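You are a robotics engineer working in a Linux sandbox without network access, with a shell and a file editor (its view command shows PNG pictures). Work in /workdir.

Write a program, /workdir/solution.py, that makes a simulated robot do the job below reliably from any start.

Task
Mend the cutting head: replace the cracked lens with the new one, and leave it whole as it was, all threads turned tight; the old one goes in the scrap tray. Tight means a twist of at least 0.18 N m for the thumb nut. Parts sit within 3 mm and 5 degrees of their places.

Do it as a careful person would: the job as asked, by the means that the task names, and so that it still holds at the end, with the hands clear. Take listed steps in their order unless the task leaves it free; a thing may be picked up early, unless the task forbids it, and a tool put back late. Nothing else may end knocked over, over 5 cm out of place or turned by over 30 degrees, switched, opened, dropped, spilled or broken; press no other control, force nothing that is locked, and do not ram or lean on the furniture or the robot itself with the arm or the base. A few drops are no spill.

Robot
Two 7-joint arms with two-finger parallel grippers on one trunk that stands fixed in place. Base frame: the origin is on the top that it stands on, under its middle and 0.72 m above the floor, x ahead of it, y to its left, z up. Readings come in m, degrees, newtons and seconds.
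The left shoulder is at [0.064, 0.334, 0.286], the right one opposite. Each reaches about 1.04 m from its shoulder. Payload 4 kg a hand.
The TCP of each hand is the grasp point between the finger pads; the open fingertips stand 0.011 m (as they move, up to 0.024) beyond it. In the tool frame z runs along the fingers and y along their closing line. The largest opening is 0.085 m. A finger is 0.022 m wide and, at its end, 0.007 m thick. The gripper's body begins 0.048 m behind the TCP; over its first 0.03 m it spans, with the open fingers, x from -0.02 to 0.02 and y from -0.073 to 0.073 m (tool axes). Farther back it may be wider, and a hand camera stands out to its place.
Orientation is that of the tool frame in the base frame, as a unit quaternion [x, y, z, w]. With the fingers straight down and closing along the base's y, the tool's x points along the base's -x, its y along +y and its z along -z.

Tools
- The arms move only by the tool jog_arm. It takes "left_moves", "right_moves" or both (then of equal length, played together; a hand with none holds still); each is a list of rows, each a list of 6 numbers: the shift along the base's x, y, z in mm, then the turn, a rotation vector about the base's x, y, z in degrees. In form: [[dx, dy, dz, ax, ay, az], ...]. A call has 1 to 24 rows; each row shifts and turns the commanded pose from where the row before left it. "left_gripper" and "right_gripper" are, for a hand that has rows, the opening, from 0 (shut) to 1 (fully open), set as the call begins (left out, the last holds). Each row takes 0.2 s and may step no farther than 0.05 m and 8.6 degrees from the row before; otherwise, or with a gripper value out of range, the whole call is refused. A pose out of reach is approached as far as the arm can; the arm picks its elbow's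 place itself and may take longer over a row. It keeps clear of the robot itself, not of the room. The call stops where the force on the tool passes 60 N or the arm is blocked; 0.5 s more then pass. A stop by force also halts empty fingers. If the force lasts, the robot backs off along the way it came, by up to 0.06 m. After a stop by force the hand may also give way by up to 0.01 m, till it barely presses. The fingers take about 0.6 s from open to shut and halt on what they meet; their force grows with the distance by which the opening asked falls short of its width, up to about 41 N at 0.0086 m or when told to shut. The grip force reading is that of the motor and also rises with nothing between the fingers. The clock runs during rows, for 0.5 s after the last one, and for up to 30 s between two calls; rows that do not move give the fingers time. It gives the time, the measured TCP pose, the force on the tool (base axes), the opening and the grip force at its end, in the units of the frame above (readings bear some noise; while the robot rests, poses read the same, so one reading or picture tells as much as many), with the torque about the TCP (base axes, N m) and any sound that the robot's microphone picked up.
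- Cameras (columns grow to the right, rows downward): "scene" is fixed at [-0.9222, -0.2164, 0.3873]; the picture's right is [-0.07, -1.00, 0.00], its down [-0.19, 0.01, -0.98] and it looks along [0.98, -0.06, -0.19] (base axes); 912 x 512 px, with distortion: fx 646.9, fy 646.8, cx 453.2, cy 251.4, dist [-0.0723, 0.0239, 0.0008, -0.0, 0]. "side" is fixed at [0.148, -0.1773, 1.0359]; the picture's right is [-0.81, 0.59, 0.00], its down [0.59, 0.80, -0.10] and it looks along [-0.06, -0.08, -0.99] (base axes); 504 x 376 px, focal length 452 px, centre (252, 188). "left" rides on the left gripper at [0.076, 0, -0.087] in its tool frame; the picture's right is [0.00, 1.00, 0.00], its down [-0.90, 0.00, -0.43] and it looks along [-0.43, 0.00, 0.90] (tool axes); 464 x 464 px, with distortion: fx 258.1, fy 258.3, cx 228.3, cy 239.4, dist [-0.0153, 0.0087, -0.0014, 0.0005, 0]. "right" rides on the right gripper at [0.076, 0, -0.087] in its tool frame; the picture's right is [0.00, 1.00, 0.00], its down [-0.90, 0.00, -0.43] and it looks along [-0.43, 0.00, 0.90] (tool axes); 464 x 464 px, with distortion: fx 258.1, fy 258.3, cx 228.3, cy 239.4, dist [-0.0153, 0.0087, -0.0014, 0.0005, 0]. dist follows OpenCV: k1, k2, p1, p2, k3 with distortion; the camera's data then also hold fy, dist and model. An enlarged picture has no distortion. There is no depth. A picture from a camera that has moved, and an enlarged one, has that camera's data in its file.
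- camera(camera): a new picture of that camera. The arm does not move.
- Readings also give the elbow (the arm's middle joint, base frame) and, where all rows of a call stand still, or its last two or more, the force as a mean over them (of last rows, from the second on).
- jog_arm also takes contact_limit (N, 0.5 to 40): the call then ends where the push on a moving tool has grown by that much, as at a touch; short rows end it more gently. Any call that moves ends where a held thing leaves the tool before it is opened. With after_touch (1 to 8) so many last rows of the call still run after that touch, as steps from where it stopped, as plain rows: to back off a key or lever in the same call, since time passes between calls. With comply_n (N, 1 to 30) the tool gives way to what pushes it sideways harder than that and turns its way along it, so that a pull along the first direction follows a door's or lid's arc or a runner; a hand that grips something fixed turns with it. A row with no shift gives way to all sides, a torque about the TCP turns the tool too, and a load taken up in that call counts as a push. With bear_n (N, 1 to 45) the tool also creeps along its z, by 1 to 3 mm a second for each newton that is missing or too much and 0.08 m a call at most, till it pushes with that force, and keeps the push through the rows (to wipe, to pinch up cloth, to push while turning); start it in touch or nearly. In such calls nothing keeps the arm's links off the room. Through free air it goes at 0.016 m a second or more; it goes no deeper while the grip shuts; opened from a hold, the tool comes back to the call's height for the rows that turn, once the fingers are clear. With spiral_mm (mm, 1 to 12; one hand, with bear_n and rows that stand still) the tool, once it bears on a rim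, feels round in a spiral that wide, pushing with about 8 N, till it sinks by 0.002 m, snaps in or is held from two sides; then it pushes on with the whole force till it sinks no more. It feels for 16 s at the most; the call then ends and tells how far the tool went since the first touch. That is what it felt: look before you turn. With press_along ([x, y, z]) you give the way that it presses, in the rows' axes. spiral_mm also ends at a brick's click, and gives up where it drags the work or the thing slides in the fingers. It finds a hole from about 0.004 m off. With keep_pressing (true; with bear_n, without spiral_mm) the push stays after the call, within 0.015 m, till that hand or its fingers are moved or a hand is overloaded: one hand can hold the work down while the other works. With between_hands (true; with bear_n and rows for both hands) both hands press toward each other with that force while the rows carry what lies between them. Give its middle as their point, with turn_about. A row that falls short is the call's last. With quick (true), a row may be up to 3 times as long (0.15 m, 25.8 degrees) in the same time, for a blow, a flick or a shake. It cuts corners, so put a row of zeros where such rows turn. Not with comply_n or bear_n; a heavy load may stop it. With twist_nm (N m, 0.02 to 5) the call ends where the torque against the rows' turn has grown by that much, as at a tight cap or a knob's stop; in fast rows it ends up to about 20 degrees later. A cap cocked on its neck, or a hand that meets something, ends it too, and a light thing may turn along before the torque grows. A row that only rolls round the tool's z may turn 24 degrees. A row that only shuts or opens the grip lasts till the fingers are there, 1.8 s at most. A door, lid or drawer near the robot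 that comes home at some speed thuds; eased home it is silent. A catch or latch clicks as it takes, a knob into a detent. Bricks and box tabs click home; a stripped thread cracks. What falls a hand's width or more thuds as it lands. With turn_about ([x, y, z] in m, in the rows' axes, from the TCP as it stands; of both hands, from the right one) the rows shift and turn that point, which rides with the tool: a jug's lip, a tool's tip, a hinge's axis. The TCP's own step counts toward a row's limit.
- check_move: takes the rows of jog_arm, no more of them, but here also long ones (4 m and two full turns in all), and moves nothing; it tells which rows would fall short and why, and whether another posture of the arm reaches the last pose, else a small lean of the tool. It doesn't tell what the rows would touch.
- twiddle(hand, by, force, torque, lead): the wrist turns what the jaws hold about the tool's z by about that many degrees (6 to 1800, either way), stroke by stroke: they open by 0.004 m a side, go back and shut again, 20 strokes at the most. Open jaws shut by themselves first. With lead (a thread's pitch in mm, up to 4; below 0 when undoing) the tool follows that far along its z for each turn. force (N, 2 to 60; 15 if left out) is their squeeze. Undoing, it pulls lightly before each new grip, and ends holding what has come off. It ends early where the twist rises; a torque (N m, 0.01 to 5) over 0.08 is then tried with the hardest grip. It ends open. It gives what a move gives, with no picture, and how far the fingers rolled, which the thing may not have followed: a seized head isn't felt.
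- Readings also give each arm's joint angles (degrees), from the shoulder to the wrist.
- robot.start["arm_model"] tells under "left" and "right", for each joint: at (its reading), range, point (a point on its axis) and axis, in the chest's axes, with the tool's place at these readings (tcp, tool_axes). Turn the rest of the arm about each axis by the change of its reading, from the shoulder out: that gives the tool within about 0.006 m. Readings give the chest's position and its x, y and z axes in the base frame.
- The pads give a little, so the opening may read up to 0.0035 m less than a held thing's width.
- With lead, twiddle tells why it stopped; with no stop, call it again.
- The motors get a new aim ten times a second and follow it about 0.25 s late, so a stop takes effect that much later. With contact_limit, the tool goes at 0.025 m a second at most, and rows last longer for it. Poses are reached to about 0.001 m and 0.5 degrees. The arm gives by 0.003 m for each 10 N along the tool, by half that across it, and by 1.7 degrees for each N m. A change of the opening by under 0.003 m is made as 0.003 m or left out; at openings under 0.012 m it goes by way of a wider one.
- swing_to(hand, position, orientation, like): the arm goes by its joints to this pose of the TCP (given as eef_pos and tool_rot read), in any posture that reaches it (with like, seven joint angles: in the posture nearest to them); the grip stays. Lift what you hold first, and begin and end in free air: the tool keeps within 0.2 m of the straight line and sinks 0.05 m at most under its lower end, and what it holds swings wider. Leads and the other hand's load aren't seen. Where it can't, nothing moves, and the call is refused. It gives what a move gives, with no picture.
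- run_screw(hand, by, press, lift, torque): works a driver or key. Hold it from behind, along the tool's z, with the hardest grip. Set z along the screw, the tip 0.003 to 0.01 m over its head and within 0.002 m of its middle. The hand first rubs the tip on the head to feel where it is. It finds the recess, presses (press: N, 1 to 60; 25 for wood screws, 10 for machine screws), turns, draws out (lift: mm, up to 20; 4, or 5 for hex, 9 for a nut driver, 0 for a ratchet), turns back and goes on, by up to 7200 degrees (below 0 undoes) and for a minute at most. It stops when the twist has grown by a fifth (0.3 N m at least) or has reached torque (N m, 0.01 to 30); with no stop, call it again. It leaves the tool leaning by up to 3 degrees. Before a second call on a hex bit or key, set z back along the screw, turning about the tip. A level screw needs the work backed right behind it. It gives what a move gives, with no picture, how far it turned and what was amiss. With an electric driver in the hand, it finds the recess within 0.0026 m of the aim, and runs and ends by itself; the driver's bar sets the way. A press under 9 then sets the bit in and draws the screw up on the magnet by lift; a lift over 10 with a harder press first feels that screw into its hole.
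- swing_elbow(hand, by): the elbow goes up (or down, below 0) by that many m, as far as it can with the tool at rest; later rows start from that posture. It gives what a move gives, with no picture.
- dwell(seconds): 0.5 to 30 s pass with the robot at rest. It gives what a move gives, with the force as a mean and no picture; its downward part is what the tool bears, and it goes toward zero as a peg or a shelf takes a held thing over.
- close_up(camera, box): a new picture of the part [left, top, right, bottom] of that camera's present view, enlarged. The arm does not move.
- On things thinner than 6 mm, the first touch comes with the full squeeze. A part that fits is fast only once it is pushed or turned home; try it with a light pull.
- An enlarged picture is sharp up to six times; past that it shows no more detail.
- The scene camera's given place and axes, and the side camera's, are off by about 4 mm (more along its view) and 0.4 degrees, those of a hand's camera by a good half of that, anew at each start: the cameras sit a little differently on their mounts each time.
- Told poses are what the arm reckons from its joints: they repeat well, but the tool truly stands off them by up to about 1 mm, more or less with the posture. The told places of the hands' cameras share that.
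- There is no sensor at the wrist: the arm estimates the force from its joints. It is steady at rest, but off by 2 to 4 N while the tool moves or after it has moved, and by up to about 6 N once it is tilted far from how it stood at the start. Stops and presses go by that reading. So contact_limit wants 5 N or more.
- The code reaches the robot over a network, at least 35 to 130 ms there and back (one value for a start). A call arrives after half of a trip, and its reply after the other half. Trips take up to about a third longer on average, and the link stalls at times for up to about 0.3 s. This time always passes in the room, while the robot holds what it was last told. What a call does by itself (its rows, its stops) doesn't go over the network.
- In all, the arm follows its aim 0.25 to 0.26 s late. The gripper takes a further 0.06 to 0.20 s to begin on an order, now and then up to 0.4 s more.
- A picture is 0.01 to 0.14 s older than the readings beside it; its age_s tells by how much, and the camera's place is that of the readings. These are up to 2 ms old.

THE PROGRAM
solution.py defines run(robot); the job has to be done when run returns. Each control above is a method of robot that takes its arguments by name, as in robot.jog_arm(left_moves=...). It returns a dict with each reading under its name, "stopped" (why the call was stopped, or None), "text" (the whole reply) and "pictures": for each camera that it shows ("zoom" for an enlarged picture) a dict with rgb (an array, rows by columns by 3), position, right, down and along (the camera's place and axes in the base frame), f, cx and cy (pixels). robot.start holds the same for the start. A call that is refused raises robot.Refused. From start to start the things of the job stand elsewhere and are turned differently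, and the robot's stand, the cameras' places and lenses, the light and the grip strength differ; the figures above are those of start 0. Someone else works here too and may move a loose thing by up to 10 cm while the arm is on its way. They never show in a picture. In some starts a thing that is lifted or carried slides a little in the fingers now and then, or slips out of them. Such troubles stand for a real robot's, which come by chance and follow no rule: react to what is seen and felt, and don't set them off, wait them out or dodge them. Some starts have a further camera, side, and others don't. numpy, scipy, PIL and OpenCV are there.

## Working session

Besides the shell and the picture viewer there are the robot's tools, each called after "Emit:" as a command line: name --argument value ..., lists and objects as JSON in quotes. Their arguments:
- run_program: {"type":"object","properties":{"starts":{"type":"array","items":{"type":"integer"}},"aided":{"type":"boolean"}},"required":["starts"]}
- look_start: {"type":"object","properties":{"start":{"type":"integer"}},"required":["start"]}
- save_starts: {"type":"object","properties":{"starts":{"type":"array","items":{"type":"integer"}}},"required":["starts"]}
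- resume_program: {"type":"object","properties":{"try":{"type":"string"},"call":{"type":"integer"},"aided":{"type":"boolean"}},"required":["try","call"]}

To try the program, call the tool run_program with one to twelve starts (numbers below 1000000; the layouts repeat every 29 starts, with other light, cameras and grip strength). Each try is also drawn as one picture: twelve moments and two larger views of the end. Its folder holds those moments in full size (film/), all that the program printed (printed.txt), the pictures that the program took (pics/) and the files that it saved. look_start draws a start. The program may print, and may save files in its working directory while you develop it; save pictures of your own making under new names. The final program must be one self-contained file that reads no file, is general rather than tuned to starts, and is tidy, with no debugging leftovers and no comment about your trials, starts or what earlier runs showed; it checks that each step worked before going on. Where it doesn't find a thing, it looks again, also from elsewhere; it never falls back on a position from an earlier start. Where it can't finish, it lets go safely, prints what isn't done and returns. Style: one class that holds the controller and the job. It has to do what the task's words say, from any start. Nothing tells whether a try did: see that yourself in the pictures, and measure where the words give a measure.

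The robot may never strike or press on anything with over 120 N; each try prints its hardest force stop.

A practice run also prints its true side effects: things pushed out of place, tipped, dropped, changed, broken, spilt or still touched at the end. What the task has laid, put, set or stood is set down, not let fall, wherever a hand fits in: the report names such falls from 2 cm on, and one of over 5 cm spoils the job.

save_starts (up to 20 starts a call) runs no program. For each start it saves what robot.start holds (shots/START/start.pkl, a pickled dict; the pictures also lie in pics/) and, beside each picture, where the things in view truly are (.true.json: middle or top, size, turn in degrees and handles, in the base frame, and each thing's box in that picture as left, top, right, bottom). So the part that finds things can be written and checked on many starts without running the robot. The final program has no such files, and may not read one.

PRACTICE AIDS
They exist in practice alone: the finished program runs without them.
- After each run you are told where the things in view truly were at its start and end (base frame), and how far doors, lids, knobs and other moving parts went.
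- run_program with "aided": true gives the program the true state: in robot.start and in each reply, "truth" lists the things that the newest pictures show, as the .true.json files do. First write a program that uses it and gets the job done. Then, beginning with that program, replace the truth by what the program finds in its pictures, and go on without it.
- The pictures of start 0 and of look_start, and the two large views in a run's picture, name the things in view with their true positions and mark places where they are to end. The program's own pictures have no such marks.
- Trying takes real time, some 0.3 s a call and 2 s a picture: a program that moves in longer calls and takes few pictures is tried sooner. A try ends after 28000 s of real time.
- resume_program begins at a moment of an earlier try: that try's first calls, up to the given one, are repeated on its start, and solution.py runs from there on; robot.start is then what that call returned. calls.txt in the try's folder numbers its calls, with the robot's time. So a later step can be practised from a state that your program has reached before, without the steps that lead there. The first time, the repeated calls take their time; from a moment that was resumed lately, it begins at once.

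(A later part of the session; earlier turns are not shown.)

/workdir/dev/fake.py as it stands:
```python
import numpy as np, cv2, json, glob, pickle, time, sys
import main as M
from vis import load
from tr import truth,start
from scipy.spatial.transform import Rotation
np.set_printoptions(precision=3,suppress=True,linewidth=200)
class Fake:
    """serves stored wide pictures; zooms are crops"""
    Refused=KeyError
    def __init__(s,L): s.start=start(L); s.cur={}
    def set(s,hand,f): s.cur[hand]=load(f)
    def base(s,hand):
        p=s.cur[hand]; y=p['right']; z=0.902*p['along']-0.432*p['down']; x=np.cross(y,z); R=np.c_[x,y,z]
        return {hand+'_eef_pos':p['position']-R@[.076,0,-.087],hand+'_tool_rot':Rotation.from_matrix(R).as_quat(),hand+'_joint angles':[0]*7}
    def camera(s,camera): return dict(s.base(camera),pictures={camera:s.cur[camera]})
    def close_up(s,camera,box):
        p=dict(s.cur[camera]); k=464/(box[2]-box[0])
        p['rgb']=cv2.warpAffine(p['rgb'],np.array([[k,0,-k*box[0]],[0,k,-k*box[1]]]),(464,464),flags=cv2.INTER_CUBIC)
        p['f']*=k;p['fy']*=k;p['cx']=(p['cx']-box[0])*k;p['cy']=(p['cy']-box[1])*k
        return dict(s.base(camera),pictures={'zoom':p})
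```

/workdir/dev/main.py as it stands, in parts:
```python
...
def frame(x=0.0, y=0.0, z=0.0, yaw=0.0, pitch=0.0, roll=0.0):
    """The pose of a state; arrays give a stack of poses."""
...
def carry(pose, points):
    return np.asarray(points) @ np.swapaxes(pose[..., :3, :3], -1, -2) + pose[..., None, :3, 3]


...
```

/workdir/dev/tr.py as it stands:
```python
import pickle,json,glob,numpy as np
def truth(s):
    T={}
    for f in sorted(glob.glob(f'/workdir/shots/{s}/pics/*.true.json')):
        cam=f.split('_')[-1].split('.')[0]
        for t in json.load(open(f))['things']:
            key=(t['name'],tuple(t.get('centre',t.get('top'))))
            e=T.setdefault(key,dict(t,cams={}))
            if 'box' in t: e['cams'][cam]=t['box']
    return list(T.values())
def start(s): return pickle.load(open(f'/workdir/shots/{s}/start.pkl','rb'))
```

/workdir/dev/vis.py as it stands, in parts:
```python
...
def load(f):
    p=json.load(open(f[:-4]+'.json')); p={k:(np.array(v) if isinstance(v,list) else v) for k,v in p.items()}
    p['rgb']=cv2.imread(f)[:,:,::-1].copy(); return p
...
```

View /tmp/m.png

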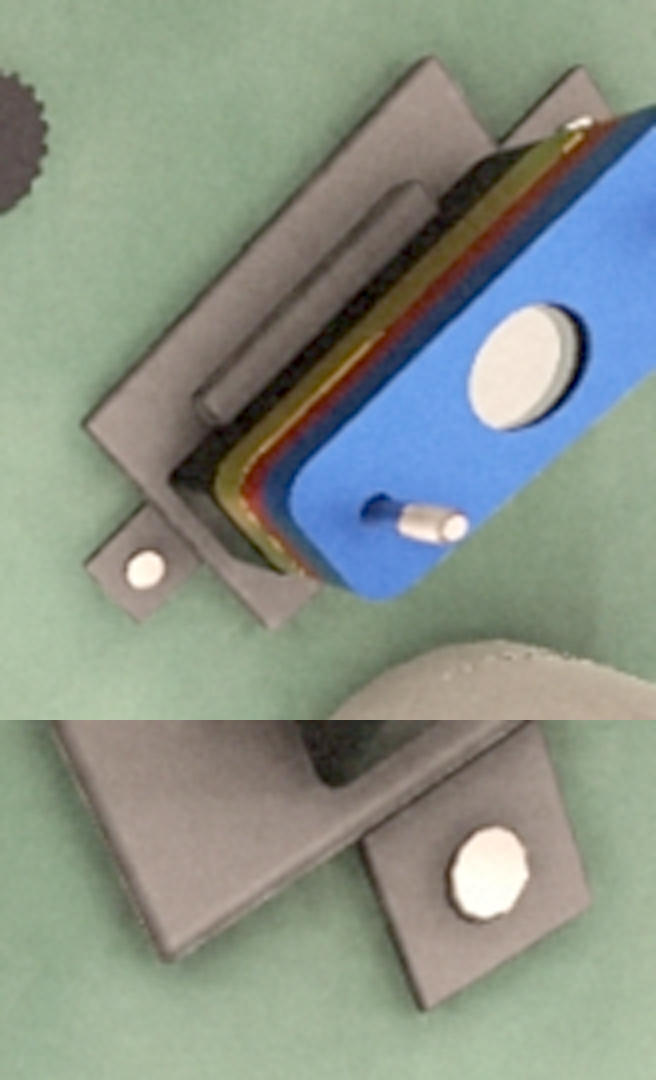

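```bash
cd /workdir/dev; cat > t_.py <<'E'
from fake import *
P={k:load('../runs/013_start22/pics/%s_zoom.png'%k) for k in('026','030','035')}
H=np.linalg.inv(M.frame(.177,-.2757,0,-45))
def tri(*obs):
    A=np.zeros((3,3));b=np.zeros(3)
    for k,u,v in obs:
        p=P[k]; d=p['along']+p['right']*(u*1.16-p['cx'])/p['f']+p['down']*(v*1.16-p['cy'])/p['f']; d/=np.linalg.norm(d); Q=np.eye(3)-np.outer(d,d); A+=Q; b+=Q@p['position']
    return (M.carry(H,[np.linalg.solve(A,b)])[0]*1000).round(1)
def at(k,u,v):
    p=P[k]; d=p['along']+p['right']*(u*1.16-p['cx'])/p['f']+p['down']*(v*1.16-p['cy'])/p['f']
    return [(M.carry(H,[p['position']+d*(z-p['position'][2])/d[2]])[0]*1000).round(1) for z in(0,.01,.02)]
for n,o in dict(s1=('026',48,165),s2=('026',348,107),s3=('030',62,95),s4=('030',346,181),s5=('035',80,103),s6=('035',300,20),j1=('026',102,162),j2=('026',197,41),j3=('030',221,45),j4=('030',293,169),j5=('035',133,122),j6=('035',264,72),t1=('026',339,20),t2=('035',367,70)).items(): print(n,*at(*o))
print(tri(('026',348,107),('035',80,103)),tri(('030',346,181),('035',300,20)),tri(('030',221,45),('035',133,122)),tri(('030',293,169),('035',264,72)))
print('cone tip',tri(('026',194,223),('030',216,219),('035',202,198)),'r',40*1.16/P['026']['f']*((np.array([.177,-.276,.084])-P['026']['position'])@P['026']['along']))
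E
python3 t_.py
```

```text
s1 [-50.3  40.    0. ] [-46.6  40.   10. ] [-42.9  40.   20. ]
s2 [ 48.7 -39.1   0. ] [ 48.6 -36.1  10. ] [ 48.6 -33.1  20. ]
s3 [48.7 41.1  0. ] [48.9 38.5 10. ] [49.1 35.8 20. ]
s4 [-50.1 -38.4   0. ] [-46.2 -38.   10. ] [-42.2 -37.6  20. ]
s5 [ 51.  -40.2   0. ] [ 48.2 -39.7  10. ] [ 45.5 -39.2  20. ]
s6 [-49.4 -39.1   0. ] [-48.4 -38.6  10. ] [-47.4 -38.2  20. ]
j1 [-34.5  23.4   0. ] [-31.4  24.1  10. ] [-28.3  24.7  20. ]
j2 [28.1 24.   0. ] [28.9 24.6 10. ] [29.6 25.2 20. ]
j3 [ 27.9 -23.9   0. ] [ 28.9 -24.   10. ] [ 29.8 -24.2  20. ]
j4 [-32.3 -21.8   0. ] [-29.  -22.1  10. ] [-25.8 -22.3  20. ]
j5 [ 32.2 -25.4   0. ] [ 30.1 -25.5  10. ] [ 28.  -25.6  20. ]
j6 [-29.3 -25.5   0. ] [-29.  -25.6  10. ] [-28.7 -25.6  20. ]
t1 [ 69.4 -12.6   0. ] [ 68.5 -10.6  10. ] [67.7 -8.6 20. ]
t2 [-71.3 -11.8   0. ] [-69.4 -12.4  10. ] [-67.5 -13.   20. ]
[ 49.5 -39.2   2.6] [-49.2 -38.6   2.3] [ 29.3 -24.8  14.2] [-28.9 -23.8  10.6]
cone tip [  0.3   0.2 101.1] r 0.011775679388813094
```

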